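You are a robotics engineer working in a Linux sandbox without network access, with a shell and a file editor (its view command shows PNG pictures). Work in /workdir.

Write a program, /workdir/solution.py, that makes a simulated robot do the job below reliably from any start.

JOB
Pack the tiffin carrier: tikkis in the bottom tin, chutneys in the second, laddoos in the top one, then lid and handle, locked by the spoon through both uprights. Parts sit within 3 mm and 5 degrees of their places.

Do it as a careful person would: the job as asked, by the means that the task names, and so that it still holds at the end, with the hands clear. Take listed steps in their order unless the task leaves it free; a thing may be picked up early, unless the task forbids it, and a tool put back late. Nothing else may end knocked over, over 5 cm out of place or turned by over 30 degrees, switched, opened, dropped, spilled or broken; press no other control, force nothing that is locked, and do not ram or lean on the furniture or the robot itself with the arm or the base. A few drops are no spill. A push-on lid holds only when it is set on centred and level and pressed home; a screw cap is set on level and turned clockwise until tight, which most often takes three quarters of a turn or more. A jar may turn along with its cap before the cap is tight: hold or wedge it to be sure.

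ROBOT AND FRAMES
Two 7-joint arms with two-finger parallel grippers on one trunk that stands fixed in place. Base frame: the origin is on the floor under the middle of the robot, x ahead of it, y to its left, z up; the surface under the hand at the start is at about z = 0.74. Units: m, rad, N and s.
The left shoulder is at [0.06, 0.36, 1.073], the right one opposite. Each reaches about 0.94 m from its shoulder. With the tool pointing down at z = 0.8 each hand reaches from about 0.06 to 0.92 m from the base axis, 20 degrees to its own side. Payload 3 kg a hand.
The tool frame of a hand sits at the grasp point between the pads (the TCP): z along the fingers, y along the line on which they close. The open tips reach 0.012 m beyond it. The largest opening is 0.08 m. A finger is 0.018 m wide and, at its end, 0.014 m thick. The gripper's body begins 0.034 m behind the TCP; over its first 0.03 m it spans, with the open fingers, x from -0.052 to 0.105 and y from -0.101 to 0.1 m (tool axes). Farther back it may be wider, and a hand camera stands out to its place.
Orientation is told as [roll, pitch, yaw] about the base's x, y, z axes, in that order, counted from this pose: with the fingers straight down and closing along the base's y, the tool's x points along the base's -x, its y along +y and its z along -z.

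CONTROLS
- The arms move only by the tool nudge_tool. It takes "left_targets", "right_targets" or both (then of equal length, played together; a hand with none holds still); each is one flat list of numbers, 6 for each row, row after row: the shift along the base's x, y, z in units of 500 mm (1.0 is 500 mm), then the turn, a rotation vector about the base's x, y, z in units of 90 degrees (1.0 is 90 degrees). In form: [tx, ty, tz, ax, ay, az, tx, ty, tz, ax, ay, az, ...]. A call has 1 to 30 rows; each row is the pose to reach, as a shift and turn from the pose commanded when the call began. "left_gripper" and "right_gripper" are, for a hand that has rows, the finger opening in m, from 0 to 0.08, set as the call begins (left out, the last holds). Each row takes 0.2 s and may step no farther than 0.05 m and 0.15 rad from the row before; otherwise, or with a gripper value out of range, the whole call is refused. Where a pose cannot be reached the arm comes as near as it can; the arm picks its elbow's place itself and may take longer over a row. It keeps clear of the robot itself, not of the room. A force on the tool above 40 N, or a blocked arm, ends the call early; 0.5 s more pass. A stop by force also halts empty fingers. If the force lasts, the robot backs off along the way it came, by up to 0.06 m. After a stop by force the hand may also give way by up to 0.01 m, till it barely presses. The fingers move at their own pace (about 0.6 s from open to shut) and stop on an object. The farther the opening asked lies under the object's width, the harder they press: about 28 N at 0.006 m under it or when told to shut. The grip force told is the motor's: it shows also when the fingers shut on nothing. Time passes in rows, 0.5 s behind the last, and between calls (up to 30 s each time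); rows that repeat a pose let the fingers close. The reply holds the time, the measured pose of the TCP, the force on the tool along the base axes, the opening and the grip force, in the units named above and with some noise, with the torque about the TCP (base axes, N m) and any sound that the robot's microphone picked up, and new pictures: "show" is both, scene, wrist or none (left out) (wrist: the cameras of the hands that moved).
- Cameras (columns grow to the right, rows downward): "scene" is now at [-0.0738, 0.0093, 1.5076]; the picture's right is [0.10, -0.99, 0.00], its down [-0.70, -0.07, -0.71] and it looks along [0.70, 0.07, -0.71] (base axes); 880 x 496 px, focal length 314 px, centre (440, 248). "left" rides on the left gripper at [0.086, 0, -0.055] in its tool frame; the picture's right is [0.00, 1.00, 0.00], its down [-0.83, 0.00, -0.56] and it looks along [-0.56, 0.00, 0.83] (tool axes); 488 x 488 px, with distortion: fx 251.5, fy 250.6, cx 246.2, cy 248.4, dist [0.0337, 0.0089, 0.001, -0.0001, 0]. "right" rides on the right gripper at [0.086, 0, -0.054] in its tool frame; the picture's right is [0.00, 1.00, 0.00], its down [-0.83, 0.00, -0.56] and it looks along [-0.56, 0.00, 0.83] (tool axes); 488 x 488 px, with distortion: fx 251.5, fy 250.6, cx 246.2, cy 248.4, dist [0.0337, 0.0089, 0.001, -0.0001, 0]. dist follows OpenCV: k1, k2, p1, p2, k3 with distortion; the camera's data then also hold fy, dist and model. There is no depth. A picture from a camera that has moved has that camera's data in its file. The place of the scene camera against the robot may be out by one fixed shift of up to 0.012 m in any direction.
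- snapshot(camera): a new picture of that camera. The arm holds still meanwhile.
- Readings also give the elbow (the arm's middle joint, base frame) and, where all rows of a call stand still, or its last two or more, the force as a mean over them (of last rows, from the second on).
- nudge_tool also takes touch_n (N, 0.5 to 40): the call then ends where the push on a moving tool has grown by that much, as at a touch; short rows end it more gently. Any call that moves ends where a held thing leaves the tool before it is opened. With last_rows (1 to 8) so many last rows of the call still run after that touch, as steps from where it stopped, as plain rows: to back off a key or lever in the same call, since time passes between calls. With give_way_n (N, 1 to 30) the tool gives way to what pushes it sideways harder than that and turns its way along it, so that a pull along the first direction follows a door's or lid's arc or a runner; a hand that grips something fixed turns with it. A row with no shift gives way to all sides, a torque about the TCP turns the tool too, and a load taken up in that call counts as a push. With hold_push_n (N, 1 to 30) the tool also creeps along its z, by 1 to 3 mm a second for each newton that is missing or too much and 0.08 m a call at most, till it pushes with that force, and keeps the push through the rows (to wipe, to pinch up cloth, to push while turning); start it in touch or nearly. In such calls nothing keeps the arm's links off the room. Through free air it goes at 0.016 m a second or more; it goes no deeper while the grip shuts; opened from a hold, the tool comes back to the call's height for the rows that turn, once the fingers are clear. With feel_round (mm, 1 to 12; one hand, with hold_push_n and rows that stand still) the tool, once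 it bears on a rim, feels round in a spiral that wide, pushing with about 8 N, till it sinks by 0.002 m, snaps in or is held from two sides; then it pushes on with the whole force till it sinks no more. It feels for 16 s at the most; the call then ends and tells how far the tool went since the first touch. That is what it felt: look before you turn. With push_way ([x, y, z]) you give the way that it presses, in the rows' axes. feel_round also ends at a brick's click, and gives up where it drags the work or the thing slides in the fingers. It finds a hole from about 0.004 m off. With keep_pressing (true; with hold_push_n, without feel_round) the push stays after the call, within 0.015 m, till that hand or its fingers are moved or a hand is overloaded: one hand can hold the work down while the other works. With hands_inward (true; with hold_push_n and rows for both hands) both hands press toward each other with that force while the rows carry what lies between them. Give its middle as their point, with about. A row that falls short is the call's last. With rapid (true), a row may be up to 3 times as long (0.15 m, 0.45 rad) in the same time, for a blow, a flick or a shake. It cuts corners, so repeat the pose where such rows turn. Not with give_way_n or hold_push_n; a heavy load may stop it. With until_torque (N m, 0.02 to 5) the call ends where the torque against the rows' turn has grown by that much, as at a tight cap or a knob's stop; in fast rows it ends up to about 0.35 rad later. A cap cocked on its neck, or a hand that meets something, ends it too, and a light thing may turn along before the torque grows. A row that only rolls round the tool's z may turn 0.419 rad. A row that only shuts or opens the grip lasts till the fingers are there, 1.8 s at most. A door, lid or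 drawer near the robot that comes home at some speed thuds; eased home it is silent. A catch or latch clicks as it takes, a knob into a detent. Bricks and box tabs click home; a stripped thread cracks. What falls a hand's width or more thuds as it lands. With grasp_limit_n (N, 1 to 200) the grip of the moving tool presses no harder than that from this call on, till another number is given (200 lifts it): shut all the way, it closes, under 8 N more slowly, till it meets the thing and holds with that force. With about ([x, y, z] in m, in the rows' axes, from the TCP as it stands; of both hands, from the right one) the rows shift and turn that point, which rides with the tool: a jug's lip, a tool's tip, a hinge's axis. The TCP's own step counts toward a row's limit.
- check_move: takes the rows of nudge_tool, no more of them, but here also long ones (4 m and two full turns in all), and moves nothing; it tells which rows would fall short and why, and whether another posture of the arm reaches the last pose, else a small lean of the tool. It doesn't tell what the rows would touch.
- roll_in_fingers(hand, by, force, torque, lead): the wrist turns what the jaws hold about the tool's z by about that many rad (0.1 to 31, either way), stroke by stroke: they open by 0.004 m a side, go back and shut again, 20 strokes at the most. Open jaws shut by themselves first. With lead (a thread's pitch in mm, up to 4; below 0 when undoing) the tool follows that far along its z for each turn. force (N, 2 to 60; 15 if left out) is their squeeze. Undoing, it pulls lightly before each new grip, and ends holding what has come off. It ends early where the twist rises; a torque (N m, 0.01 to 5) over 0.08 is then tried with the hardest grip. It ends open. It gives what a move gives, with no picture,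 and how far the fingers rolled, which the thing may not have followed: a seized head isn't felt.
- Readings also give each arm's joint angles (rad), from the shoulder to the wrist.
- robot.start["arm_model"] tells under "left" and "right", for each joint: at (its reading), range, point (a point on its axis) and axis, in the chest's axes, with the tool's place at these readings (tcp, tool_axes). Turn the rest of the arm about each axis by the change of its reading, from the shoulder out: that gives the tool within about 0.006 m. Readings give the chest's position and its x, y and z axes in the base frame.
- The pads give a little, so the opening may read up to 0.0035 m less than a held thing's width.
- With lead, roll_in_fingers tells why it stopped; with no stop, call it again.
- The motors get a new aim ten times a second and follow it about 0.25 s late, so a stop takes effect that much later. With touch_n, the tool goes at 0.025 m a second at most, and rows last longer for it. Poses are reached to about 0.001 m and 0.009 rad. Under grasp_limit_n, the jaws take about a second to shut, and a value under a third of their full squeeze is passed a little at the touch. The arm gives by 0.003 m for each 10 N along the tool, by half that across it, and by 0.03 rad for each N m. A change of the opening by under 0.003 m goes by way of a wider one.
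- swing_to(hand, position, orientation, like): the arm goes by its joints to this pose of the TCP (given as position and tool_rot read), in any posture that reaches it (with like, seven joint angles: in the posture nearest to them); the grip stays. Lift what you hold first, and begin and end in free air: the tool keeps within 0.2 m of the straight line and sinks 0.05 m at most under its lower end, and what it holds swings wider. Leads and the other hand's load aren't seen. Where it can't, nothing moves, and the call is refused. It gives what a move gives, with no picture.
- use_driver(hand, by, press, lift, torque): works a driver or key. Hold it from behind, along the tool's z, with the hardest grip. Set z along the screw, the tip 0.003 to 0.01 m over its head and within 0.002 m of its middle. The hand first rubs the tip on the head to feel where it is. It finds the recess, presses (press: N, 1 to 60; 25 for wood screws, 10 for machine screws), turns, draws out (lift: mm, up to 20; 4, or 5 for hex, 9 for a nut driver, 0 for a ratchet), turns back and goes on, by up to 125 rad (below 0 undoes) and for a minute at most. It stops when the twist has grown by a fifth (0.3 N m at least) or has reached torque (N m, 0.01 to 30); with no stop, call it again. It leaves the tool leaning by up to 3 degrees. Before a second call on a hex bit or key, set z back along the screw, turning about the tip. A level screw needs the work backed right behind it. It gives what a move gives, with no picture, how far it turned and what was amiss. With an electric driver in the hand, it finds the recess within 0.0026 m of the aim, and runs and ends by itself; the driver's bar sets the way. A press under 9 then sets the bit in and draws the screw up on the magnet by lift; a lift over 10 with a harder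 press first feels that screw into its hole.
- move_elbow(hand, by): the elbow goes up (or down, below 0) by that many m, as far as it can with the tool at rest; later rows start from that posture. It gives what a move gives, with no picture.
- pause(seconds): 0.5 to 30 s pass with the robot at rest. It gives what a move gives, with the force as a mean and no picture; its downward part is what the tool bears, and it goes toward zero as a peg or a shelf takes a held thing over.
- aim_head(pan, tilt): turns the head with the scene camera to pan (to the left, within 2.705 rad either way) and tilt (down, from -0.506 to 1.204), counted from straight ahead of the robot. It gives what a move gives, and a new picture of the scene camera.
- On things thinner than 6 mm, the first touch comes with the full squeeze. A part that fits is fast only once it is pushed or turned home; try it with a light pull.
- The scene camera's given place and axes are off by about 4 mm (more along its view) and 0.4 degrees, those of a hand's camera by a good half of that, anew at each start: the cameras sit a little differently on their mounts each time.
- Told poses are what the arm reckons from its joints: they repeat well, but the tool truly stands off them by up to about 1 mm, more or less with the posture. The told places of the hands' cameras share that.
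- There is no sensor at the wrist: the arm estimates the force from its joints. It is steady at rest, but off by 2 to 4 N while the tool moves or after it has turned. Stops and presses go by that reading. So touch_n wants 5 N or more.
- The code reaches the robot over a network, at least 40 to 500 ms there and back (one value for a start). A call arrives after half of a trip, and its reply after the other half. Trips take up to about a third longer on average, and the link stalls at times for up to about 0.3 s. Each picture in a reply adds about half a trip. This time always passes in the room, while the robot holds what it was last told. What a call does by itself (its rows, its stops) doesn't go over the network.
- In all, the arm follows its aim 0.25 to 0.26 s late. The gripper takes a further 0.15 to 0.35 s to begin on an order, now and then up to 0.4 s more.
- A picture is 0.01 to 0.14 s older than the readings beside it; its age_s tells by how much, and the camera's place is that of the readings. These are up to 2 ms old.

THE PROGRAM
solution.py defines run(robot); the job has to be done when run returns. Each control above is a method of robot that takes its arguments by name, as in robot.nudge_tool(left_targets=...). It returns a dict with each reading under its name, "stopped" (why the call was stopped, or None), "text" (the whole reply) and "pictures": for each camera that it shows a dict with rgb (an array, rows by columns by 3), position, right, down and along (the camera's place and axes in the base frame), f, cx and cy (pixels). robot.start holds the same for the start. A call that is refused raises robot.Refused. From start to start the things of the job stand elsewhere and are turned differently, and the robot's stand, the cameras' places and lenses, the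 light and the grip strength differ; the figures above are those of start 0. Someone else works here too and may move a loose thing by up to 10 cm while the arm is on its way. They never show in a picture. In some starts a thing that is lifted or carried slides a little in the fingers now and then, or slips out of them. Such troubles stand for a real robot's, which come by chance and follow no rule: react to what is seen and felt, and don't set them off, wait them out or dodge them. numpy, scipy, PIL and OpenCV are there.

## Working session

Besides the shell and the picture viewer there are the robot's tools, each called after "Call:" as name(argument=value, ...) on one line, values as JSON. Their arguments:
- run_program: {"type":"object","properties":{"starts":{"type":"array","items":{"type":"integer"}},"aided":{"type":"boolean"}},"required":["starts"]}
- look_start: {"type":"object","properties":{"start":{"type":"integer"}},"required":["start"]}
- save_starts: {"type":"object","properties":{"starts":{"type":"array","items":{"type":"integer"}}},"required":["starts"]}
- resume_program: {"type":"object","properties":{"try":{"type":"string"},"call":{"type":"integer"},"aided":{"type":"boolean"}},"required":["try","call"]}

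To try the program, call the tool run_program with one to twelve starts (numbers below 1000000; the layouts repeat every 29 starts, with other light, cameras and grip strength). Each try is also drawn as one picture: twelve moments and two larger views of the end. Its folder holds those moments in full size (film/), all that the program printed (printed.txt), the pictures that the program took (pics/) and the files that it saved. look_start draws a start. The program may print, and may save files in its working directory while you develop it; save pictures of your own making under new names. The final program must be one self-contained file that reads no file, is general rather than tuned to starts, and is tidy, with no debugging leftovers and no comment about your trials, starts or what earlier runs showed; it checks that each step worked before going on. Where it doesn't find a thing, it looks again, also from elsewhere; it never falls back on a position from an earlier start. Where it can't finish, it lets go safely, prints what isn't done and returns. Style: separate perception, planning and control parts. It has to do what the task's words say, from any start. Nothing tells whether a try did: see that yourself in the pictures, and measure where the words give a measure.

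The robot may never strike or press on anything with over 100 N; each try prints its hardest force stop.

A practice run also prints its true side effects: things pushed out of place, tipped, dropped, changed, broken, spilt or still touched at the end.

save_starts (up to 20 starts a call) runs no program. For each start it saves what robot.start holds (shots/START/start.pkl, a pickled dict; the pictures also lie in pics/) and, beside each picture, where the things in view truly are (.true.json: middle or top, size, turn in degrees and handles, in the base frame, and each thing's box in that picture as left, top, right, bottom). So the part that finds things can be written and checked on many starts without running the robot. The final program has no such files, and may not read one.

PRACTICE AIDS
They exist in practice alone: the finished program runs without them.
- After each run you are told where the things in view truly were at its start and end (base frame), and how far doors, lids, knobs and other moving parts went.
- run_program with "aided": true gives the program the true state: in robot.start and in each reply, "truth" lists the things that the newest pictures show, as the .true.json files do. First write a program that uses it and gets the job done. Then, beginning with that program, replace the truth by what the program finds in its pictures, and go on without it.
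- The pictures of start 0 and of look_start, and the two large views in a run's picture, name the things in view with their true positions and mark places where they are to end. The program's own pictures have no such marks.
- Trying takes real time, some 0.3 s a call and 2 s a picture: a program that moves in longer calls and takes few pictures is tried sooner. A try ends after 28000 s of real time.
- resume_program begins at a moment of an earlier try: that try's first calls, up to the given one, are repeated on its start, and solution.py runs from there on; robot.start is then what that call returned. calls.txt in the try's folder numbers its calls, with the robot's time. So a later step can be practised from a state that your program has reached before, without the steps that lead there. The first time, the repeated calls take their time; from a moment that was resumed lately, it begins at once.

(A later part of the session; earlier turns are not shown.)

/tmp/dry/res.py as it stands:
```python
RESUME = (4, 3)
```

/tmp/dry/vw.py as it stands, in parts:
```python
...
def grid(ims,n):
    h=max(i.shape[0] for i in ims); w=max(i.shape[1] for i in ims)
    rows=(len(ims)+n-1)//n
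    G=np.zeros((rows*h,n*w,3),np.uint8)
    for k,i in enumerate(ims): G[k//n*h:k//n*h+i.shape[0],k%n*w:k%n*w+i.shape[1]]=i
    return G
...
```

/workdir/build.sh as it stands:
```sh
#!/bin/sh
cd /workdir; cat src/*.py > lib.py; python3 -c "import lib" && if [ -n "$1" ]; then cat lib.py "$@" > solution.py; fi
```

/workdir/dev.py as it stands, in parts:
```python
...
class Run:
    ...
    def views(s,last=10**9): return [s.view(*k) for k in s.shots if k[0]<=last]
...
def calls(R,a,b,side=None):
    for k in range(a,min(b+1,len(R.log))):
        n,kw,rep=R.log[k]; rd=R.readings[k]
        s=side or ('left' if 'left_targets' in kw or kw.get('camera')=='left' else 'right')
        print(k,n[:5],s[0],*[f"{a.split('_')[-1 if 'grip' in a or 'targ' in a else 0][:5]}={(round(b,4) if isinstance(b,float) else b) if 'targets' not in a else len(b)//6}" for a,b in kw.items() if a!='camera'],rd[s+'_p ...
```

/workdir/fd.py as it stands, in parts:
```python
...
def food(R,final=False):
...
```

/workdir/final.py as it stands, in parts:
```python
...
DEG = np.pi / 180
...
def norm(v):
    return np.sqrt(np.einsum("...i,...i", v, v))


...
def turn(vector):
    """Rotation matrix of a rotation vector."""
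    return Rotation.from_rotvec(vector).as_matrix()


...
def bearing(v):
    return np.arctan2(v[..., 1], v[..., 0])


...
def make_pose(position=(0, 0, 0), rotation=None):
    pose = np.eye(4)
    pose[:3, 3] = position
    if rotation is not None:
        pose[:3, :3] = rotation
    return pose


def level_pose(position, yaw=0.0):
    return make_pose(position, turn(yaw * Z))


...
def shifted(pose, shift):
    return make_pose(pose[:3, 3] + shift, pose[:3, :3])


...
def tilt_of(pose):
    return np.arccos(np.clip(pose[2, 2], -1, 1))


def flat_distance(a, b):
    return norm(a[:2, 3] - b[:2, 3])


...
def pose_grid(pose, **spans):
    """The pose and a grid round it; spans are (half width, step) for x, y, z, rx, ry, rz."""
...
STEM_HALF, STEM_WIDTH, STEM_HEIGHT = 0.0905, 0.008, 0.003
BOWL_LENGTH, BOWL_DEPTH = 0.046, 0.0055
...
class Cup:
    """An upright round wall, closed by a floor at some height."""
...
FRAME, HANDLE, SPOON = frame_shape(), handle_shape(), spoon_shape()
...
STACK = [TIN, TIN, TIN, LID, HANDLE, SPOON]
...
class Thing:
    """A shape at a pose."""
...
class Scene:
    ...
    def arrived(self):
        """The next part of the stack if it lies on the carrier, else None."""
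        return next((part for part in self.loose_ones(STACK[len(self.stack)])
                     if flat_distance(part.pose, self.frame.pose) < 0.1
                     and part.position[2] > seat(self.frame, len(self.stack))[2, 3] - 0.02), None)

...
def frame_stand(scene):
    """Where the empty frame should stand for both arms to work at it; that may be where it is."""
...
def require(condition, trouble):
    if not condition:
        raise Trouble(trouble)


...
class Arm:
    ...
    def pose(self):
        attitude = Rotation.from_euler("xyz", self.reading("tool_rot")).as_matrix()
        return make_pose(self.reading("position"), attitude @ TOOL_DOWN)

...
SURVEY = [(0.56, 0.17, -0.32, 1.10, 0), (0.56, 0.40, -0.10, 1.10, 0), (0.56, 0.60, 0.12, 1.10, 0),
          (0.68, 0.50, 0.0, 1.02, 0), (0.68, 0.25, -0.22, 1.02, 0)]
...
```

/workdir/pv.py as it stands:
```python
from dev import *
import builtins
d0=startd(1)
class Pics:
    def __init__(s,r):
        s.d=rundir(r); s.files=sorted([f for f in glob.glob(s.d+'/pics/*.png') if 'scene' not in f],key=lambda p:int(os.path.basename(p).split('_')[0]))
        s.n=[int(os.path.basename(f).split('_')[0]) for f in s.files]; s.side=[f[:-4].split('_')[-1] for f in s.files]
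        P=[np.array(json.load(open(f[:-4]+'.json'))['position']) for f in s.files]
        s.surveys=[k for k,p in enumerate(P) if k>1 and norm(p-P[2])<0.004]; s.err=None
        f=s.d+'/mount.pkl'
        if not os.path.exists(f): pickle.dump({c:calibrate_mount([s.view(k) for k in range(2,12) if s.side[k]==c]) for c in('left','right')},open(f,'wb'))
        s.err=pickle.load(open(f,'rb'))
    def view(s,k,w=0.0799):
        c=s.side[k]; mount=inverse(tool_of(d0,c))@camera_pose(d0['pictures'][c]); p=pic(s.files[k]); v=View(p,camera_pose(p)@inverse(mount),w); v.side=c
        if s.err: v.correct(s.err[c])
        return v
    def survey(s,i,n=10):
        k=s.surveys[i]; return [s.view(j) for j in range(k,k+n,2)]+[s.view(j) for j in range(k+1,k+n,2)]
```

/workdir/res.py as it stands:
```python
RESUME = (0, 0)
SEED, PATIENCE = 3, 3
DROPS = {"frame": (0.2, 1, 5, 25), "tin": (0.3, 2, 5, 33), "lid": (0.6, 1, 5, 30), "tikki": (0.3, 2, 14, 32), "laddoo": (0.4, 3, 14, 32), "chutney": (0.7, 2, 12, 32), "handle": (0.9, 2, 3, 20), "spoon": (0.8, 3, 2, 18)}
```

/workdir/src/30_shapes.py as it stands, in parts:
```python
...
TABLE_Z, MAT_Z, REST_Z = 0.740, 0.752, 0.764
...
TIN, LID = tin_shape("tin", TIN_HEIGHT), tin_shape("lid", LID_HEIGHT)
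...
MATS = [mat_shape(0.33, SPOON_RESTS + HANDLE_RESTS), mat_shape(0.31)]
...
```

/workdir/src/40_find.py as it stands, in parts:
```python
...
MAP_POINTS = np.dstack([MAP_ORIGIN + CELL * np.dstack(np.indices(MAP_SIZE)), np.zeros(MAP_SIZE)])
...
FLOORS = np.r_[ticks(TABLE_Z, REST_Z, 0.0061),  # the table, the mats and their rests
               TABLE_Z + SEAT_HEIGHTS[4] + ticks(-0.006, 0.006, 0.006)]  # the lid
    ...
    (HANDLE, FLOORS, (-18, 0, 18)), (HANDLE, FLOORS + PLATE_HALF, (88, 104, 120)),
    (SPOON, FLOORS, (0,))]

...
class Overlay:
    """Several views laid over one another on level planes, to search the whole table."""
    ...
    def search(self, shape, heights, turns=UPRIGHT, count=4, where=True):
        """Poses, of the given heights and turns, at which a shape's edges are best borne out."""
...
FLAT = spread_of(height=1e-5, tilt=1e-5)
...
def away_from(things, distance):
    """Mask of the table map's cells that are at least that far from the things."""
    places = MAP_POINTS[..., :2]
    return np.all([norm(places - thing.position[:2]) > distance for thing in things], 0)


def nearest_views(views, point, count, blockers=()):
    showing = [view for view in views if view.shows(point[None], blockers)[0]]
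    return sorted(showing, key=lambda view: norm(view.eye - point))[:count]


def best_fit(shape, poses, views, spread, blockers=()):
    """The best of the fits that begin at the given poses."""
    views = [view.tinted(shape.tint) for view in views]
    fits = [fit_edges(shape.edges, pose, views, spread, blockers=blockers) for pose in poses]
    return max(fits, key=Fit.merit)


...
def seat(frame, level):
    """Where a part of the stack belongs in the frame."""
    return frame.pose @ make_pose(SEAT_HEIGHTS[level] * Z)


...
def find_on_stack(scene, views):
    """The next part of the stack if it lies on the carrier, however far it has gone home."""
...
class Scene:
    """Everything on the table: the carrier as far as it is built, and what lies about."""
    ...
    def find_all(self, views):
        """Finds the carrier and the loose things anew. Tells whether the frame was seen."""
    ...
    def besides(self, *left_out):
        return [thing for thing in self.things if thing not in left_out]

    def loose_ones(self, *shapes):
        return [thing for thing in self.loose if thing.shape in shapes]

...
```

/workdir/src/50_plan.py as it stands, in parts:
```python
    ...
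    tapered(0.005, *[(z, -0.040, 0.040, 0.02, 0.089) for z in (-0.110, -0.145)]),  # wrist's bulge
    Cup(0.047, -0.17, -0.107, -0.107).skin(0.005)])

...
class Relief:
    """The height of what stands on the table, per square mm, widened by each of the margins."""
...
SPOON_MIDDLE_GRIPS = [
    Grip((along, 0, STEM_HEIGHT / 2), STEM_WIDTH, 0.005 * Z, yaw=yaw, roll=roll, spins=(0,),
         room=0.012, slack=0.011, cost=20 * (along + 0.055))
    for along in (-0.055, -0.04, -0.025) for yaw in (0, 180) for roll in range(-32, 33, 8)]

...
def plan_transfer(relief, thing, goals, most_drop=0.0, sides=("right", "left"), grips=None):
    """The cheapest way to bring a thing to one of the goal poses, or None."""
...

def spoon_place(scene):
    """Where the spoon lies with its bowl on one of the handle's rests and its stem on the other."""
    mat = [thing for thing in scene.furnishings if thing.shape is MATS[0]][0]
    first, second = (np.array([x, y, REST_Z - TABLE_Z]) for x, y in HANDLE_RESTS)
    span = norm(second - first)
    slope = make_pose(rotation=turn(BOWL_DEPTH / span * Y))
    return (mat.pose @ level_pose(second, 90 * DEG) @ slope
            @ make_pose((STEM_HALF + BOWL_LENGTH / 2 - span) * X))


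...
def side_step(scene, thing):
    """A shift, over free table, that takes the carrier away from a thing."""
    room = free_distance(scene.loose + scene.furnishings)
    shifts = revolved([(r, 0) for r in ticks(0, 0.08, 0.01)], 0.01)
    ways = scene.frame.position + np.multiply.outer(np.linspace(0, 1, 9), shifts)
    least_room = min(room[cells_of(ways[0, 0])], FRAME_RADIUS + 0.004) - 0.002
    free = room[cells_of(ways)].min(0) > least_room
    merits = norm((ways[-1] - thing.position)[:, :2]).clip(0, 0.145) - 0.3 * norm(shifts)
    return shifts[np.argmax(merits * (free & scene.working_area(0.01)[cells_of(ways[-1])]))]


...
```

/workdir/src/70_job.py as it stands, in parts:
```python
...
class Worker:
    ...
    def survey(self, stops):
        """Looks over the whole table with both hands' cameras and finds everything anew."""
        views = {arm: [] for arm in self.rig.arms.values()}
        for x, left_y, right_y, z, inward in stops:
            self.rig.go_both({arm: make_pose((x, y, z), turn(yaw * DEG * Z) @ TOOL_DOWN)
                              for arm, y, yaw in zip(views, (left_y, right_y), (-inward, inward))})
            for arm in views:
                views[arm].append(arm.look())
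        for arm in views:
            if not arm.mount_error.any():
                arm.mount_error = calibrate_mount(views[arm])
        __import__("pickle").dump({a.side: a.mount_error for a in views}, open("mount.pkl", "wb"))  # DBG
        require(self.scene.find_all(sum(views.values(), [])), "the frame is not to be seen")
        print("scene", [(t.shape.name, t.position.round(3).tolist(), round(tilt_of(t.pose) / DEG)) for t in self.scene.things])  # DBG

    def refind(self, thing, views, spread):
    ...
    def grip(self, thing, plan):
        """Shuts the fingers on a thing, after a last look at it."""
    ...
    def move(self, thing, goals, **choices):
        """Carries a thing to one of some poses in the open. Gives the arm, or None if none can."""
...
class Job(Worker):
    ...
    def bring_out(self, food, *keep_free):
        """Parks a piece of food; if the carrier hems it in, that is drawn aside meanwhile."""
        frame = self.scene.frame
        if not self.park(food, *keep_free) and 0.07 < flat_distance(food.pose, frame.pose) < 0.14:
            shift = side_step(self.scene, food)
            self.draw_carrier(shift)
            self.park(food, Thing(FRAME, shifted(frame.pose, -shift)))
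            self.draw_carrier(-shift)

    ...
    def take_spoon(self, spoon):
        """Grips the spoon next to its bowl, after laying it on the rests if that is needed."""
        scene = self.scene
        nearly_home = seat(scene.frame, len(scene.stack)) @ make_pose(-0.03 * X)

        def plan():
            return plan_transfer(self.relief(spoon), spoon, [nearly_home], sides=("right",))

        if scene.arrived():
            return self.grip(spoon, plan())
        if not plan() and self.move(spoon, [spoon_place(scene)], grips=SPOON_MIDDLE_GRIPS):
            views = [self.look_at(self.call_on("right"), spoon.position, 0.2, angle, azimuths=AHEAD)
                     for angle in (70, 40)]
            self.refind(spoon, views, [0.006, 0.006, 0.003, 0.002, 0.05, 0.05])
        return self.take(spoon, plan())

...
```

View /workdir/v/a.png

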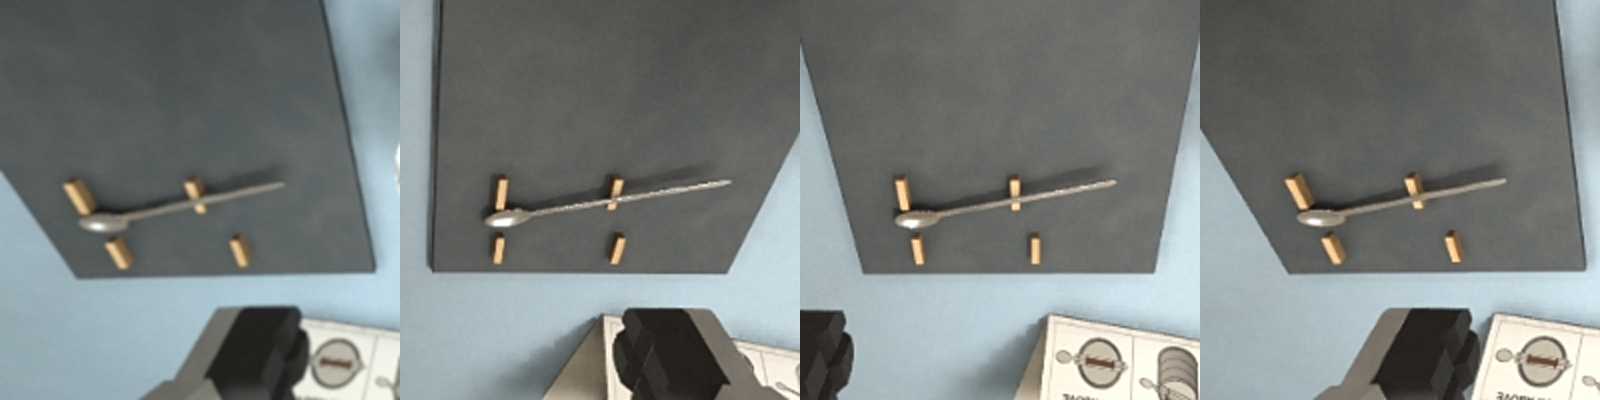

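```bash
cd /workdir && grep -n "^def find_frame" -A26 src/40_find.py; grep -n "^def likeness" -A22 src/40_find.py; python3 - <<'E'
from pv import *
R=Pics('45/594'); ims=[]
for k in range(12,R.surveys[1]):
    T=R.view(k).tool; print(R.n[k],R.side[k],T[:3,3].round(3),end='; ')
    im=cv2.resize(cv2.imread(R.files[k]),(260,260)); cv2.putText(im,str(R.n[k]),(3,14),0,0.5,(0,0,255),1); ims.append(im)
cv2.imwrite('v/a.png',grid(ims[:12],6))
E
```

```text
157:def find_frame(overlay, stack, last):
158-    """The frame's pose, known by its uprights and by the vessels that are stacked in it."""
159-    vessels = list(zip([part.shape for part in stack if part.shape in (TIN, LID)], SEAT_HEIGHTS))
160-    shape, height = [(FRAME, 0.0), *vessels][-1]
161-    found = []
162-    for pose in overlay.search(shape, [TABLE_Z + height], count=3) + ([last.pose] if last else []):
163-        views = nearest_views(overlay.views, pose[:3, 3], 8)
164-        start = level_pose((*pose[:2, 3], TABLE_Z), 90 * DEG)
165-        hidden = [Thing(vessel, shifted(start, z * Z)) for vessel, z in vessels]
166-        start = rank_poses(UPRIGHTS, pose_grid(start, rz=(90 * DEG, 1.5 * DEG)), views)[0]
167-        frame = best_fit(FRAME, [start], views, FLAT, hidden)
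168-        posts = fit_edges(UPRIGHTS, frame.pose, views, FLAT, (2,), hidden)
169-        if posts.support > 0.3:
170-            found.append((posts.support * frame.support, frame.pose))
171-    print("frames", [(round(s, 2), p[:2, 3].round(3).tolist()) for s, p in found])  # DBG
172-    return max(found, key=lambda entry: entry[0], default=(0, None))[1]
173-
174-
175-def find_vessels(overlay, counts, known, heights, turns=UPRIGHT, where=True):
176-    """The tins and the lid that stand about at one of the heights."""
177-    found = []
178-    for shape in filter(counts.get, counts):
179-        for pose in overlay.search(shape, heights, turns, 2 + counts[shape], where):
180-            fit = fit_vessel(shape, pose, nearest_views(overlay.views, pose[:3, 3], 6), known)
181-            if (min(heights) - 0.004 < fit.pose[2, 3] < max(heights) + 0.008
182-                    and all(norm(thing.position - fit.pose[:3, 3]) > 0.012
183-                            for thing in known if thing.shape is not FRAME)):
206:def likeness(shape, pose, views, known):
207-    """How well the views bear out what tells a tool from any long edge: its wood, or its bowl."""
208-    if shape is SPOON:
209-        ends = fit_edges(shape.cross_edges, pose, views, np.full(6, 1e-5), (2,), known)
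210-        return min(1, 2 * ends.support)
211-    grip = apply(pose, GRIP_Z * Z + np.outer(ticks(-0.04, 0.04, 0.005), X))
212-    colours = [view.sample(view.rgb, view.project(grip))[view.shows(grip, known)] for view in views]
213-    return np.mean([red > 1.25 * green for part in colours for red, green, _ in part] or 0)
214-
215-
216-def find_tool(overlay, shape, known, heights, rolls=()):
217-    """The handle or the spoon: level, or else sloping and rolled by about one of the angles."""
218-    turns = [turn(yaw * DEG * Z) @ turn(np.mean(rolls or 0) * DEG * X)
219-             for yaw in np.arange(0, 360 if shape is SPOON or rolls else 180, 1.5)]
220-    spread, found = [0.01, 0.01, 0.005, 0.002 if shape is SPOON else 0.1, 0.05, 0.2], []
221-    for pose in overlay.search(shape, heights, turns, 6):
222-        views = nearest_views(overlay.views, pose[:3, 3], 6)
223-        starts = list(pose_grid(pose, ry=(3 * DEG, 3 * DEG))[1:])
224-        for roll in rolls:
225-            grid = pose_grid(pose @ make_pose(rotation=turn((roll - np.mean(rolls)) * DEG * X)),
226-                             x=(0.012, 0.006), y=(0.012, 0.004), z=(0.012, 0.004),
227-                             ry=(12 * DEG, 3 * DEG), rz=(6 * DEG, 3 * DEG))
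228-            starts += distinct(rank_poses(shape.edges, grid, views, most=60), 3, 0.006)
22 left [0.6   0.202 1.012]; 25 left [0.713 0.158 0.948]; 27 left [0.6   0.14  1.033]; 30 left [0.636 0.305 0.862]; 36 left [0.635 0.304 0.817]; 39 left [0.654 0.214 0.962]; 44 left [0.684 0.109 0.79 ]; 52 left [0.6   0.141 1.034]; 55 left [0.713 0.159 0.948]; 57 left [0.598 0.203 1.013]; 61 left [ 0.617 -0.168  0.839]; 67 left [ 0.617 -0.168  0.797]; 
```

View /workdir/v/a.png

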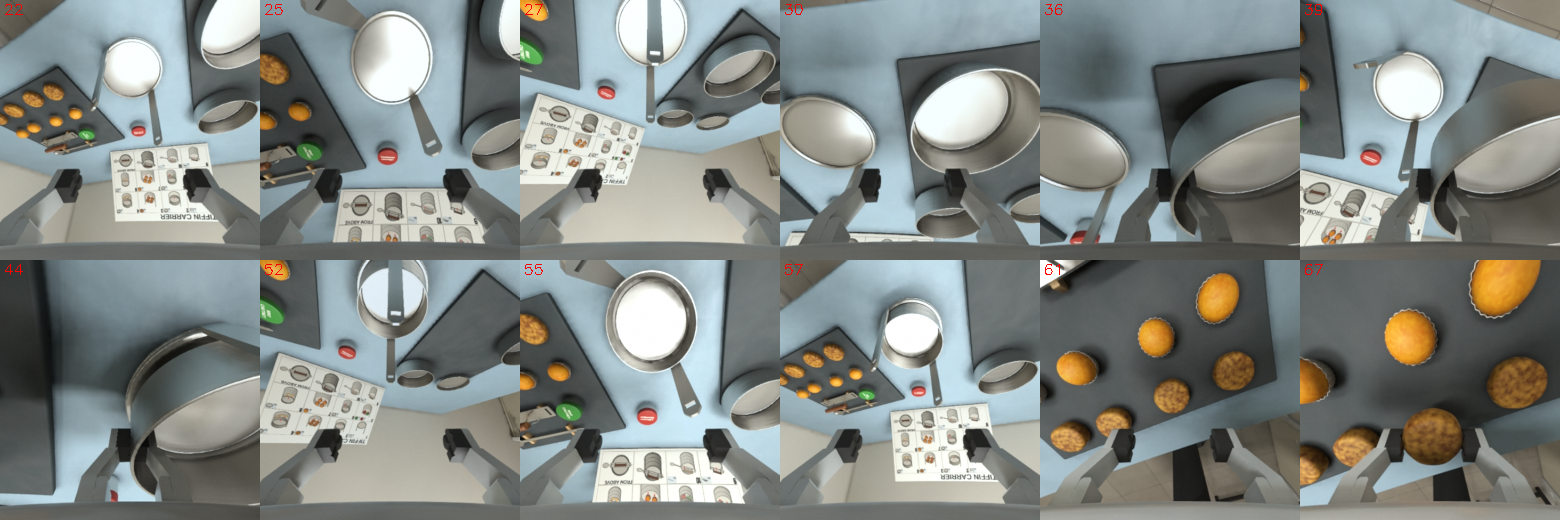

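```bash
cd /workdir && grep -n "^def find_on_stack" -A19 src/40_find.py; grep -n "def arrived" -A24 src/40_find.py; grep -n "^def fit_vessel" -A16 src/40_find.py; sed -n 14,19p runs/045_start594/calls.txt | tr '\n' ';'; python3 - <<'E'
from pv import *
lib.print=lambda *a:builtins.print(*a) if a[0] not in('food','tool') and 'stack' in a[0] else None
R=Pics('45/594'); S=Scene(); V=R.survey(0); S.find_all(V)
rng=np.random.default_rng(0); p0=S.frame.pose
for k in range(6):
    S.frame.pose=shifted(p0,rng.normal(0,.0005,3)*(1,1,0)); print([(t.position,tilt_of(t.pose)/DEG) for t in find_on_stack(S,nearest_views(V,seat(S.frame,0)[:3,3],6))])
E
```

```text
312:def find_on_stack(scene, views):
313-    """The next part of the stack if it lies on the carrier, however far it has gone home."""
314-    level, blockers = len(scene.stack), [scene.frame, *scene.stack]
315-    shape, home = STACK[level], seat(scene.frame, level)
316-
317-    def best_of(grid, spread):
318-        starts = distinct(rank_poses(shape.edges, grid, views, blockers=blockers), 5, 0.003)
319-        return best_fit(shape, starts, views, spread, blockers)
320-
321-    if shape is SPOON:
322-        hole = make_pose(-UPRIGHT_X * X)
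323-        slants = pose_grid(home @ hole @ make_pose(rotation=turn(-5 * DEG * Y)),
324-                           ry=(6 * DEG, DEG), rz=(4 * DEG, DEG)) @ inverse(hole)
325-        depths = pose_grid(make_pose(-0.05 * X), x=(0.05, 0.002))
326-        fit = max(best_of(pose_grid(home, x=(0.02, 0.001), y=(0.003, 0.0015)),
327-                          [0.01, 0.001, 0.001, 0.002, 0.002, 0.002]),
328-                  best_of(np.vstack([slant @ depths for slant in slants]),
329-                          [0.01, 0.01, 0.005, 0.002, 0.05, 0.05]), key=Fit.merit)
330-    else:
331-        fit = best_of(pose_grid(shifted(home, 0.01 * Z), z=(0.012, 0.002), rx=(12 * DEG, 3 * DEG),
508:    def arrived(self):
509-        """The next part of the stack if it lies on the carrier, else None."""
510-        return next((part for part in self.loose_ones(STACK[len(self.stack)])
511-                     if flat_distance(part.pose, self.frame.pose) < 0.1
512-                     and part.position[2] > seat(self.frame, len(self.stack))[2, 3] - 0.02), None)
513-
514-    def tip_of(self, spoon):
515-        """How far the spoon's tip lies beyond the frame's middle."""
516-        return apply(inverse(self.frame.pose) @ spoon.pose, STEM_HALF * X)[0]
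517-
518-    def is_seated(self, part):
519-        """Whether the next part has gone down on the stack, or the spoon through both holes."""
520-        off = apply(inverse(seat(self.frame, len(self.stack))), part.position)
521-        print("seated?", part.shape.name, (off * 1e3).round(1), round(tilt_of(part.pose) / DEG, 1))  # DBG
522-        if part.shape is SPOON:
523-            return self.tip_of(part) > UPRIGHT_X + 0.002 and norm(off[1:]) < 0.0055
524-        most_tilt = (4 if part.shape is HANDLE else 1.6) * DEG
525-        return norm(off[:2]) < 0.005 and off[2] < 0.0025 and tilt_of(part.pose) < most_tilt
149:def fit_vessel(shape, pose, views, blockers=()):
150-    """A tin or the lid near a pose, upright or leaning."""
151-    grid = pose_grid(pose, x=(0.009, 0.003), y=(0.009, 0.003), z=(0.012, 0.004),
152-                     rx=(10 * DEG, 5 * DEG), ry=(10 * DEG, 5 * DEG))
153-    starts = distinct(rank_poses(shape.edges, grid, views, most=60), 3, 0.006)
154-    return best_fit(shape, [pose, *starts], views, spread_of(), blockers)
155-
156-
157-def find_frame(overlay, stack, last):
158-    """The frame's pose, known by its uprights and by the vessels that are stacked in it."""
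159-    vessels = list(zip([part.shape for part in stack if part.shape in (TIN, LID)], SEAT_HEIGHTS))
160-    shape, height = [(FRAME, 0.0), *vessels][-1]
161-    found = []
162-    for pose in overlay.search(shape, [TABLE_Z + height], count=3) + ([last.pose] if last else []):
163-        views = nearest_views(overlay.views, pose[:3, 3], 8)
164-        start = level_pose((*pose[:2, 3], TABLE_Z), 90 * DEG)
165-        hidden = [Thing(vessel, shifted(start, z * Z)) for vessel, z in vessels]
14 14.2 s snapshot;15 14.4 s snapshot;16 47.2 s nudge_tool;17 48.5 s swing_to;18 51.3 s nudge_tool;19 51.5 s snapshot;on stack tin [   5.2   -1.7  -14.9 -101.9 -270.9   -1.8] 0.23 1582
on stack tin [   5.    -1.6  -14.7 -102.1 -270.5   -1.7] 0.23 1593
[]
on stack tin [   3.3   -3.   -13.2 -154.8 -241.6   -1.1] 0.22 1590
[]
on stack tin [   4.6   -2.5  -15.9 -125.5 -266.2    3. ] 0.24 1585
[]
on stack tin [   3.6   -3.4  -12.9 -154.9 -238.6   -1.6] 0.22 1595
[]
on stack tin [   5.    -2.7  -13.7 -119.  -231.3    0.3] 0.22 1572
[]
on stack tin [   3.5   -3.1  -13.  -151.4 -239.4   -1.2] 0.22 1603
[]
```

```bash
cd /workdir && cat > stop1.py <<'E'
def _prepare(job):
    import pickle
    keep = globals()["print"]
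    globals()["print"] = lambda *a, **k: keep(*a) if a[0] in ("scene", "frames", "on stack", "!") else None
    job.survey(SURVEY)
    s = job.scene
    print("!", s.arrived(), frame_stand(s)[:3, 3], frame_stand(s) is s.frame.pose, bearing(s.frame.pose[:3, 0]) / DEG)
    job.work = lambda: None
E
./build.sh rec.py stop1.py
```

```text
(no output)
```

Call:
run_program(starts=[594], aided=true)

```text
start 594: the program ran to its end; ended at 15 s after 15 calls; force stops 0; side effects: none; picture: runs/046_start594/film.png
truly, at the start (base frame, m): tiffin frame middle [0.665, 0.171, 0.824], turned -158.0 degrees; tiffin tin middle [0.641, 0.368, 0.776], turned -91.0 degrees; tiffin tin middle [0.605, 0.534, 0.776], turned 105.0 degrees; tiffin tin middle [0.86, 0.353, 0.776], turned -178.0 degrees; shallow tiffin lid middle [0.87, 0.554, 0.761], turned 107.0 degrees; fried tikki middle [0.62, -0.017, 0.76], turned -90.0 degrees; laddoo middle [0.693, -0.017, 0.768], turned -90.0 degrees; fried tikki middle [0.615, -0.083, 0.76], turned -119.0 degrees; laddoo middle [0.693, -0.093, 0.768], turned -90.0 degrees; fried tikki middle [0.621, -0.169, 0.76], turned 10.0 degrees; laddoo middle [0.688, -0.182, 0.768], turned -165.0 degrees; fried tikki middle [0.621, -0.245, 0.76], turned 60.0 degrees; laddoo middle [0.694, -0.245, 0.768], turned -90.0 degrees; mint chutney middle [0.779, -0.047, 0.768], turned -12.0 degrees; tamarind chutney middle [0.853, 0.11, 0.756], turned 70.0 degrees; carrying handle middle [0.776, -0.175, 0.787], turned -90.0 degrees
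truly, at the end (base frame, m): tiffin frame middle [0.665, 0.171, 0.824], turned -158.0 degrees; tiffin tin middle [0.641, 0.368, 0.776], turned -91.0 degrees; tiffin tin middle [0.605, 0.534, 0.776], turned 105.0 degrees; tiffin tin middle [0.86, 0.353, 0.776], turned -178.0 degrees; shallow tiffin lid middle [0.87, 0.554, 0.761], turned 107.0 degrees; fried tikki middle [0.62, -0.017, 0.76], turned -90.0 degrees; laddoo middle [0.693, -0.017, 0.768], turned -90.0 degrees; fried tikki middle [0.615, -0.083, 0.76], turned -119.0 degrees; laddoo middle [0.693, -0.093, 0.768], turned -90.0 degrees; fried tikki middle [0.621, -0.169, 0.76], turned 10.0 degrees; laddoo middle [0.688, -0.182, 0.768], turned -165.0 degrees; fried tikki middle [0.621, -0.245, 0.76], turned 60.0 degrees; laddoo middle [0.694, -0.245, 0.768], turned -90.0 degrees; mint chutney middle [0.779, -0.047, 0.768], turned -12.0 degrees; tamarind chutney middle [0.853, 0.11, 0.756], turned 70.0 degrees; carrying handle middle [0.776, -0.175, 0.787], turned -90.0 degrees
tikki', [0.621, -0.018, 0.76], 0), ('tamarind chutney', [0.854, 0.11, 0.756], 0), ('handle', [0.777, -0.176, 0.764], 0), ('spoon', [0.853, -0.152, 0.761], 0), ('mat', [0.739, -0.131, 0.74], 0), ('card', [1.027, 0.123, 0.74], 0)]
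[15] ! None [0.66532893 0.17052468 0.73999736] True 22.16998956422044
```

```bash
cd /workdir && cp final_v2.py solution.py
```

```text
(no output)
```

```bash
cd /workdir && grep -n "^def find_furnishings" -A20 src/40_find.py; grep -n "def working_area" -B16 -A12 src/40_find.py; grep -n "^MATS\|^CARD" -A2 src/30_shapes.py; cut -c1-420 runs/046_start594/printed.txt | head -3; python3 - <<'E'
from dev import *
import builtins
lib.print=lambda *a:builtins.print(*a) if 'furn' in a[0] or a[0] in('mat','card') else None
R=Run('46/594'); V=[v for v in R.views() if v.k>0]; V=[v for v in V if v.side=='left']+[v for v in V if v.side=='right']
S=Scene(); S.find_all(V); builtins.print([t.shape.name for t in S.furnishings])
E
```

```text
188:def find_furnishings(overlay, known):
189-    """The two mats, and the card that stands behind them."""
190-    things, yaws = [], [turn(yaw * DEG * Z) for yaw in range(-30, 31)]
191-    ahead = MAP_POINTS[..., 0]
192-    for _ in MATS:
193-        poses = overlay.search(MATS[0], [TABLE_Z], yaws, 6,
194-                               away_from(things, 0.35) & (ahead > 0.6) & (ahead < 0.9))
195-        found = [(shape, best_fit(shape, [pose @ make_pose(y * Y) for pose in poses for y in ys],
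196-                                  overlay.views, FLAT, known))
197-                 for shape, ys in zip(MATS, [(0,), (-0.01, 0.01)])]
198-        things += pick_apart(found, dict.fromkeys(MATS, 1), 1.0, 0.35)
199-    grids = [pose_grid(pose, x=(0.009, 0.003), y=(0.15, 0.003))
200-             for pose in overlay.search(CARD, [TABLE_Z], yaws, 4, ahead > 0.89)]
201-    poses = [rank_poses(CARD.edges, grid, overlay.views)[0] for grid in grids]
202-    return things + pick_apart([(CARD, best_fit(CARD, poses, overlay.views, FLAT, known))],
203-                               {CARD: 1}, 0, 0.3)
204-
205-
206-def likeness(shape, pose, views, known):
207-    """How well the views bear out what tells a tool from any long edge: its wood, or its bowl."""
208-    if shape is SPOON:
448-        return {shape: STACK.count(shape) - found.count(shape) for shape in shapes}
449-
450-    def blockers(self, thing=None):
451-        """What may hide a thing from a camera."""
452-        return [other for other in self.besides(thing) if other.shape not in MATS and (
453-            thing is None or flat_distance(thing.pose, other.pose) < 0.17)]
454-
455-    def floor_z(self, points):
456-        """The height of the table or the mat under points."""
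457-        points = np.asarray(points) * (1, 1, 0) + (TABLE_Z + 0.001) * Z
458-        covered = np.zeros(points.shape[:-1], bool)
459-        for mat in self.furnishings:
460-            if mat.shape in MATS:
461-                covered |= mat.hides(100 * Z, points)
462-        return np.where(covered, MAT_Z, TABLE_Z)
463-
464:    def working_area(self, inset):
465-        """Mask of the map's cells on the mats or between them, that far in from their ends."""
466-        mats = [mat.skin()[::500] for mat in self.furnishings if mat.shape in MATS]
467-        area = np.zeros(MAP_SIZE, np.uint8)
468-        corners = np.int32(cells_of(np.vstack([*mats, self.frame.position])))
469-        cv2.fillConvexPoly(area, cv2.convexHull(corners.T[:, ::-1].copy()), 1)
470-        within, beyond = (cv2.distanceTransform(side, cv2.DIST_L2, 5) for side in (area, 1 - area))
471-        return (within - beyond) * CELL > inset
472-
473-    def level_ground(self, radius):
474-        """Mask of the table map's cells that lie so far from the edges of the mats."""
475-        floors, size = self.floor_z(MAP_POINTS), 2 * round(radius / CELL) + 1
476-        return ndimage.maximum_filter(floors, size) == ndimage.minimum_filter(floors, size)
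15:CARD_SLOPE = np.array([np.sin(30 * DEG), 0, np.cos(30 * DEG)])
16-CLOCKWISE = np.array([(1, 1), (1, -1), (-1, -1), (-1, 1), (1, 1)])
17-
--
242:CARD = card_shape()
243-SPOON_RESTS, HANDLE_RESTS = [(0.113, -0.094), (0.113, 0.030)], [(0.038, -0.099), (0.038, 0.010)]
244:MATS = [mat_shape(0.33, SPOON_RESTS + HANDLE_RESTS), mat_shape(0.31)]
245-TIKKI = FoodShape("tikki", "orange", 0.017, [
246-    (0.018, -0.0085), (0.0203, -0.0065), (0.0213, -0.0025), (0.0213, 0.0025), (0.0203, 0.0065),
[15] frames [(np.float64(0.5), [0.665, 0.171])]
[15] on stack tin [   6.2    0.1  -18.7  -23.9 -304.2   -1.7] 0.26 1554
[15] scene [('frame', [0.665, 0.171, 0.74], 0), ('tin', [0.606, 0.533, 0.752], 0), ('tin', [0.641, 0.369, 0.752], 0), ('tin', [0.861, 0.353, 0.752], 0), ('lid', [0.869, 0.553, 0.752], 0), ('laddoo', [0.688, -0.182, 0.768], 0), ('laddoo', [0.695, -0.245, 0.768], 0), ('tikki', [0.622, -0.246, 0.76], 0), ('tikki', [0.616, -0.084, 0.76], 0), ('laddoo', [0.694, -0.017, 0.768], 0), ('tikki', [0.621, -0.17, 0.76], 0), ('min
['mat', 'card']
```

```bash
cd /workdir && grep -n "^def mat_shape" -A14 src/30_shapes.py; grep -n "    def search" -A24 src/40_find.py; cat > mt.py <<'E'
from dev import *
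import builtins
lib.print=lambda *a:None
R=Run('46/594'); V=[v for v in R.views() if v.k>0]; V=[v for v in V if v.side=='left']+[v for v in V if v.side=='right']
S=Scene(); S.find_all(V); O=Overlay(V); known=[S.frame,*S.loose_ones(TIN,LID)]
yaws=[turn(yaw * DEG * Z) for yaw in range(-30, 31)]; ahead=MAP_POINTS[...,0]
for p in O.search(MATS[0],[TABLE_Z],yaws,10,away_from(S.furnishings[:1],0.35)&(ahead>.6)&(ahead<.9))+[level_pose((.725,.447,.74),-DEG)]:
    f=best_fit(MATS[1],[p@make_pose(y*Y) for y in(-.01,.01)],V,FLAT,known); builtins.print(p[:2,3],round(bearing(p[:3,0])/DEG),f.pose[:2,3],round(f.support,2))
builtins.print([p[:2,3] for p in O.search(MATS[1],[TABLE_Z],yaws,4,away_from(S.furnishings[:1],0.35)&(ahead>.6)&(ahead<.9))])
cv2.imwrite('v/a.png',grid([cv2.resize(V[k].rgb[...,::-1],(360,360)) for k in (1,2,3)],3))
E
python3 mt.py
```

```text
203:def mat_shape(width, rests=()):
204-    """A mat, with the wooden rests that are fixed on it."""
205-    outline = [(0.155 * x, width / 2 * y, 0.006) for x, y in CLOCKWISE[::-1]]
206-    solids = [Box((x - 0.018, y - 0.004, 0), (x + 0.018, y + 0.004, REST_Z - TABLE_Z))
207-              for x, y in rests]
208-    solids.append(Box((-0.155, -width / 2, 0), (0.155, width / 2, MAT_Z - TABLE_Z)))
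209-    return Shape("mat", solids, plate_model([outline], 0.012 * Z, 0.006, sign=-1))
210-
211-
212-class FoodShape(Shape):
213-    """A round piece of food, known by the outline of its coloured part."""
214-
215-    def __init__(self, name, tint, height, profile, coloured_from, tilts):
216-        """The profile lists (radius, height) from foot to top. It may come to rest at the tilts."""
217-        self.radius, self.height = max(r for r, _ in profile), height
64:    def search(self, shape, heights, turns=UPRIGHT, count=4, where=True):
65-        """Poses, of the given heights and turns, at which a shape's edges are best borne out."""
66-        best, choice = np.zeros(MAP_SIZE), np.zeros((*MAP_SIZE, 2), int)
67-        for which, rotation in enumerate(turns):
68-            edges = moved_edges(make_pose(rotation=rotation), shape.edges((50 * Z - X) @ rotation))
69-            edges = edges[np.abs(edges[:, 5]) < 0.5]
70-            layers, stencils = np.rint(edges[:, 2] / 0.003).astype(int), {}
71-            for layer in set(layers):
72-                part, stencil = edges[layers == layer], np.zeros(MAP_SIZE, np.complex64)
73-                np.add.at(stencil, tuple(np.rint(part[:, :2] / CELL).astype(int).T),
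74-                          (part[:, 3:5] @ [1, 1j]) ** 2)
75-                stencils[layer] = fft.fft2(stencil).conj()
76-            for k, z in enumerate(heights):
77-                scores = fft.ifft2(sum(self.spectrum(round(z + 0.003 * layer, 3)) * stencil
78-                                       for layer, stencil in stencils.items())).real
79-                choice[scores > best] = k, which
80-                best = np.maximum(best, scores)
81-        return [make_pose((*place, heights[choice[cell][0]]), turns[choice[cell][1]])
82-                for cell, place, _ in peaks(best * where, count, 0.06)]
83-
84-    def patches(self, tint, z, count, where):
85-        """Middles of the patches that have a colour in many of the views that show them."""
86-        votes, voters = np.zeros(MAP_SIZE), np.zeros(MAP_SIZE)
87-        for view in self.views:
88-            pixels = cv2.resize(view.project(MAP_POINTS[2::5, 1::3] + z * Z), MAP_SIZE[::-1])
[0.672 0.454] 0 [0.6678 0.4482] 0.35
[0.672 0.266] 0 [0.6677 0.2603] 0.08
[0.672 0.752] 0 [0.6671 0.7536] 0.12
[0.672 0.392] 0 [0.6676 0.3955] 0.09
[0.672 0.33 ] 0 [0.6677 0.3483] 0.06
[0.672 0.638] 0 [0.6671 0.629 ] 0.1
[ 0.672 -0.476] 0 [ 0.6679 -0.4683] 0.12
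[0.672 0.576] 0 [0.6672 0.5852] 0.06
[0.736 0.452] 0 [0.723 0.447] 0.71
[ 0.61  -0.458] 0 [ 0.6137 -0.4516] 0.12
[0.725 0.447] -1 [0.723 0.447] 0.71
[array([0.672, 0.448]), array([0.672, 0.76 ]), array([0.672, 0.264]), array([0.738, 0.448])]
```

View /workdir/v/a.png

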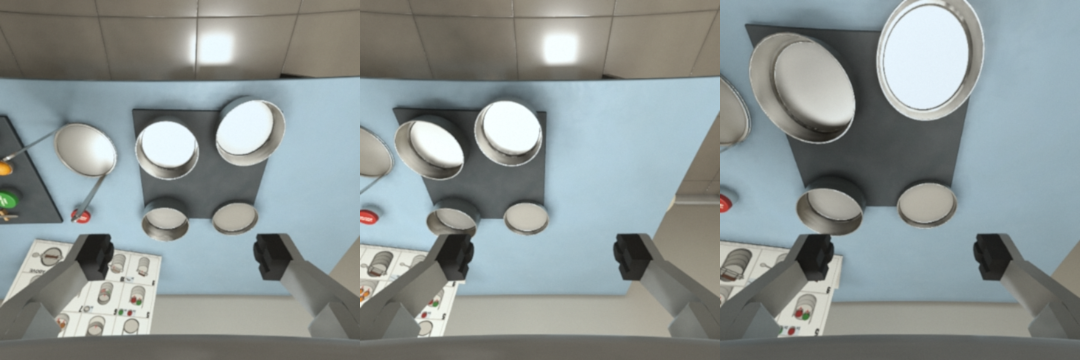

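```bash
cd /workdir && cp -r src src_bak_2130 && python3 - <<'E'
def rep(p,a,b):
    s=open(p).read(); assert s.count(a)==1,(a,s.count(a)); open(p,'w').write(s.replace(a,b))
F,P,J='src/40_find.py','src/50_plan.py','src/70_job.py'
rep(F,'''(ahead > 0.6) & (ahead < 0.9))
''','''(ahead > 0.6) & (ahead < 0.9))
        poses += list(pose_grid(poses[0], x=(0.09, 0.018)))  # the table's edge may pass for a mat's
''')
rep(F,"    (SPOON, FLOORS, (0,))]","    (SPOON, FLOORS, (0,)), (SPOON, FLOORS + 0.009, (-75, -60, -45, -30, 30, 45, 60, 75))]")
rep(P,"Cup(0.047, -0.17, -0.107, -0.107)","Cup(0.047, -0.27, -0.107, -0.107)")
rep(P,"for roll in range(-32, 33, 8)]","for roll in range(-64, 65, 8)]")
rep(P,'''def spoon_place(scene):''','''def spoon_place(scene, roll=0.0):''')
rep(P,'''    return (mat.pose @ level_pose(second, 90 * DEG) @ slope
            @ make_pose((STEM_HALF + BOWL_LENGTH / 2 - span) * X))''','''    return (mat.pose @ level_pose(second + 0.006 * abs(roll) * Z, 90 * DEG) @ slope
            @ make_pose((STEM_HALF + BOWL_LENGTH / 2 - span) * X, turn(roll * X)))''')
rep(P,'''    merits = norm((ways[-1] - thing.position)[:, :2]).clip(0, 0.145) - 0.3 * norm(shifts)
''','''    enough = max(0.145, flat_distance(scene.frame.pose, thing.pose) + 0.05)
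    merits = norm((ways[-1] - thing.position)[:, :2]).clip(0, enough) - 0.3 * norm(shifts)
''')
rep(J,"and 0.07 < flat_distance(food.pose, frame.pose) < 0.14:","and flat_distance(food.pose, frame.pose) > 0.07:")
rep(J,'''        if not plan() and self.move(spoon, [spoon_place(scene)], grips=SPOON_MIDDLE_GRIPS):
''','''        roll = np.arcsin(spoon.pose[2, 1])
        if not plan() and self.move(spoon, [spoon_place(scene, roll)], grips=SPOON_MIDDLE_GRIPS):
            spoon.pose = spoon.pose @ make_pose(-0.006 * abs(roll) * spoon.pose[2, :3], turn(-roll * X))
'''.replace("spoon.pose @ make_pose(-0.006 * abs(roll) * spoon.pose[2, :3], turn(-roll * X))","spoon_place(scene)"))
rep(J,'''"the frame is not to be seen")
''','''"the frame is not to be seen")
        require({*MATS} <= {thing.shape for thing in self.scene.things}, "a mat is not to be seen")
''')
E
./build.sh; grep -n '.\{101,\}' src/*.py | grep -v DBG; grep -n "def things" -A3 src/40_find.py; cat > sp.py <<'E'
from pv import *
lib.print=lambda *a:builtins.print(*a) if a[0]=='tool' else None
R=Pics('45/594')
for i,n in((2,10),(3,10)):
    S=Scene(); S.frame=Thing(FRAME,level_pose((.665,.171,TABLE_Z),22*DEG)); S.stack=[Thing(STACK[k],seat(S.frame,k)) for k in range(5)]
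    t=time.time(); S.find_all(R.survey(i,n)); builtins.print(round(time.time()-t),[(t.shape.name,t.position,round(bearing(t.pose[:3,0])/DEG),round(np.arcsin(t.pose[2,1])/DEG)) for t in S.loose])
    for sp in S.loose_ones(SPOON):
        rl=Relief(S.besides(sp)); p=plan_transfer(rl,sp,[spoon_place(S,np.arcsin(sp.pose[2,1]))],grips=SPOON_MIDDLE_GRIPS)
        builtins.print(p and (p.cost,p.side,p.raised,(sp.pose@p.grip.tool)[:3,2]), plan_transfer(rl,sp,[sp.pose]))
E
python3 sp.py & python3 fake.py 10; wait
```

```text
436:    def things(self):
437-        carrier = [self.frame, *self.stack, *self.packed] if self.frame else []
438-        return carrier + self.loose + self.furnishings
439-
10 314 calls 101s frame [0.636 0.192] left [] short [] lim [1.67 0.3  1.98 0.31 1.4  0.4  0.51] sw 27 elbow -0.39 wrist -0.39 wall -0.61 swings 8
   ladd r c0.2 l9 | fram l c0.7 l0 | tin l c0.1 l0 | tikk l c8.7 l11 d6 | tikk l c9.5 l11 d8 | tikk l c12.1 l14 d5 | tikk r c2.3 l17 | tikk l c12.2 l14 d11 | tin l c0.1 l0 | mint l c5.4 l18 d4 | tin l c0.8 l0 | slide tin [-46.2  19.1   0. ] | tama l c9.0 l60 | tin l c0.8 l0 | slide tin [ 46.2 -19.1   0. ] | tama l c8.1 l18 d4 | tin l c0.1 l0 | ladd r c3.4 l27 | ladd l c3.4 l27 | ladd l c4.4 l18 d2 | ladd l c5.7 l18 d9 | lid l c0.0 l0 | hand r c1.0 l15 | spoo r c2.3 l8 | spoo r c0.3 l0
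tool spoon () [([0.781, -0.116, 0.758], 5, 0.4)]
tool spoon (0,) [([0.782, -0.116, 0.756], 4, 0.41)]
tool spoon (-75, -60, -45, -30, 30, 45, 60, 75) [([0.776, -0.111, 0.763], 30, 0.76), ([0.792, -0.157, 0.757], 60, 0.57), ([0.765, -0.067, 0.764], 60, 0.51), ([0.814, -0.226, 0.747], 60, 0.39), ([0.744, 0.016, 0.765], 60, 0.35)]
112 [('spoon', array([ 0.7758, -0.1112,  0.7634]), 105, 30)]
(np.float64(1.973346335362153), 'right', np.float64(0.0), array([ 0.0253,  0.0428, -0.9988])) None
tool spoon () [([0.779, -0.112, 0.759], 3, 0.4)]
tool spoon (0,) [([0.78, -0.113, 0.757], 3, 0.39)]
tool spoon (-75, -60, -45, -30, 30, 45, 60, 75) [([0.775, -0.111, 0.765], 30, 0.75), ([0.79, -0.157, 0.758], 60, 0.58), ([0.763, -0.078, 0.768], 60, 0.36), ([0.814, -0.226, 0.747], 60, 0.38), ([0.745, 0.014, 0.763], 60, 0.36), ([0.828, -0.331, 0.767], 30, 0.34)]
107 [('spoon', array([ 0.7748, -0.1111,  0.7647]), 105, 30)]
(np.float64(1.9536975746388112), 'right', np.float64(0.0), array([ 0.0245,  0.0495, -0.9985])) None
```

```bash
cd /workdir && python3 - <<'E'
import re
L=[l.split()[-1][:2] for l in open('runs/045_start594/calls.txt')]
s=''.join({'nu':'n','sn':'s'}.get(x,'o') for x in L)
print([m.start() for m in re.finditer('(nss){5,}',s)])
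E
printf 'RESUME = (5, 3)\n' > r53.py; ./build.sh rec.py res.py r53.py; cat tt.sh
```

```text
[0, 60, 394, 418, 455, 491, 527, 564]
#!/bin/sh
n=$(printf %03d $1)
for d in /workdir/runs/${n}_start${2:-*}; do echo "$(basename $d): $(grep -E 'Trouble' $d/printed.txt | grep -v 'practice drop' | sed -E 's/Trouble: (the )?//' | cut -c1-${W:-64} | tr '\n' '|')"; done
```

Call:
resume_program(try="045_start594", call=394)

```text
start 594: the program ran to its end; ended at 1064 s after 88 calls; force stops 0; side effects: none; picture: runs/047_start594/film.png
truly, at the start (base frame, m): tiffin frame middle [0.665, 0.171, 0.824], turned -158.0 degrees; tiffin tin middle [0.641, 0.368, 0.776], turned -91.0 degrees; tiffin tin middle [0.605, 0.534, 0.776], turned 105.0 degrees; tiffin tin middle [0.86, 0.353, 0.776], turned -178.0 degrees; shallow tiffin lid middle [0.87, 0.554, 0.761], turned 107.0 degrees; fried tikki middle [0.62, -0.017, 0.76], turned -90.0 degrees; laddoo middle [0.693, -0.017, 0.768], turned -90.0 degrees; fried tikki middle [0.615, -0.083, 0.76], turned -119.0 degrees; laddoo middle [0.693, -0.093, 0.768], turned -90.0 degrees; fried tikki middle [0.621, -0.169, 0.76], turned 10.0 degrees; laddoo middle [0.688, -0.182, 0.768], turned -165.0 degrees; fried tikki middle [0.621, -0.245, 0.76], turned 60.0 degrees; laddoo middle [0.694, -0.245, 0.768], turned -90.0 degrees; mint chutney middle [0.779, -0.047, 0.768], turned -12.0 degrees; tamarind chutney middle [0.853, 0.11, 0.756], turned 70.0 degrees; carrying handle middle [0.776, -0.175, 0.787], turned -90.0 degrees
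truly, at the end (base frame, m): tiffin frame middle [0.665, 0.171, 0.824], turned -158.0 degrees; tiffin tin middle [0.666, 0.171, 0.767], turned -69.0 degrees; tiffin tin middle [0.666, 0.171, 0.809], turned 109.0 degrees; tiffin tin middle [0.665, 0.171, 0.851], turned -87.0 degrees; shallow tiffin lid middle [0.666, 0.171, 0.878], turned 133.0 degrees; carrying handle middle [0.664, 0.171, 0.91], turned -157.0 degrees; locking spoon middle [0.643, 0.163, 0.889], turned -158.0 degrees; food board middle [0.74, -0.131, 0.752], turned -90.0 degrees
3.   -0.3 -44.6   0.1] 0.6 411
[77] seated? spoon [-13.5   1.2   3. ] 2.6
[86] follow handle [ 0.1  0.1  0.1  1.8 -0.2  0.1] 0.58 813
[86] follow frame [ 1.3  0.1 -0.2 -0.3  0.6  0.3] 0.49 296
[86] on stack spoon [  0.4  -0.    0.4   1.4 -10.1  -5.8] 0.59 481
[87] The carrier is packed and locked.
```

```bash
cd /workdir && grep -E "Trouble|take|width|follow spoon|tip |done|packed and" runs/047_*/printed.txt | cut -c1-130 | head -40
```

```text
[28] take spoon right cost 2.0 lean 32 raised 0.0 drop 0.0
[30] follow spoon [ -0.   -0.3   0.5 -14.2 -15.9   2.6] 0.68 229
[33] width 0.0068 36.8
[44] follow spoon [  0.5   0.4  -0.6  -1.6  -0.2 -18.6] 0.72 446
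[44] take spoon right cost 0.3 lean 0 raised 0.0 drop 0.0
[46] follow spoon [  0.2  -1.7   0.8 -18.6  -0.2   1.6] 0.94 228
[49] width 0.0072 36.4
[56] tip [-90.2  -0.4   4.5] [ 0.6  0.8 -3.4]
[58] tip [-73.1  -1.2   3.7] [-1.9 -0.8 -0.1]
[61] tip [-67.1   0.6  -1.1] [-0.6 -0.2  2. ]
[64] tip [66.1  0.6  1.9] [ 0.1  2.1 -0.2]
[67] tip [72.2 -0.4 -0.3] [-0.9 -1.5 -1. ]
[87] The carrier is packed and locked.
```

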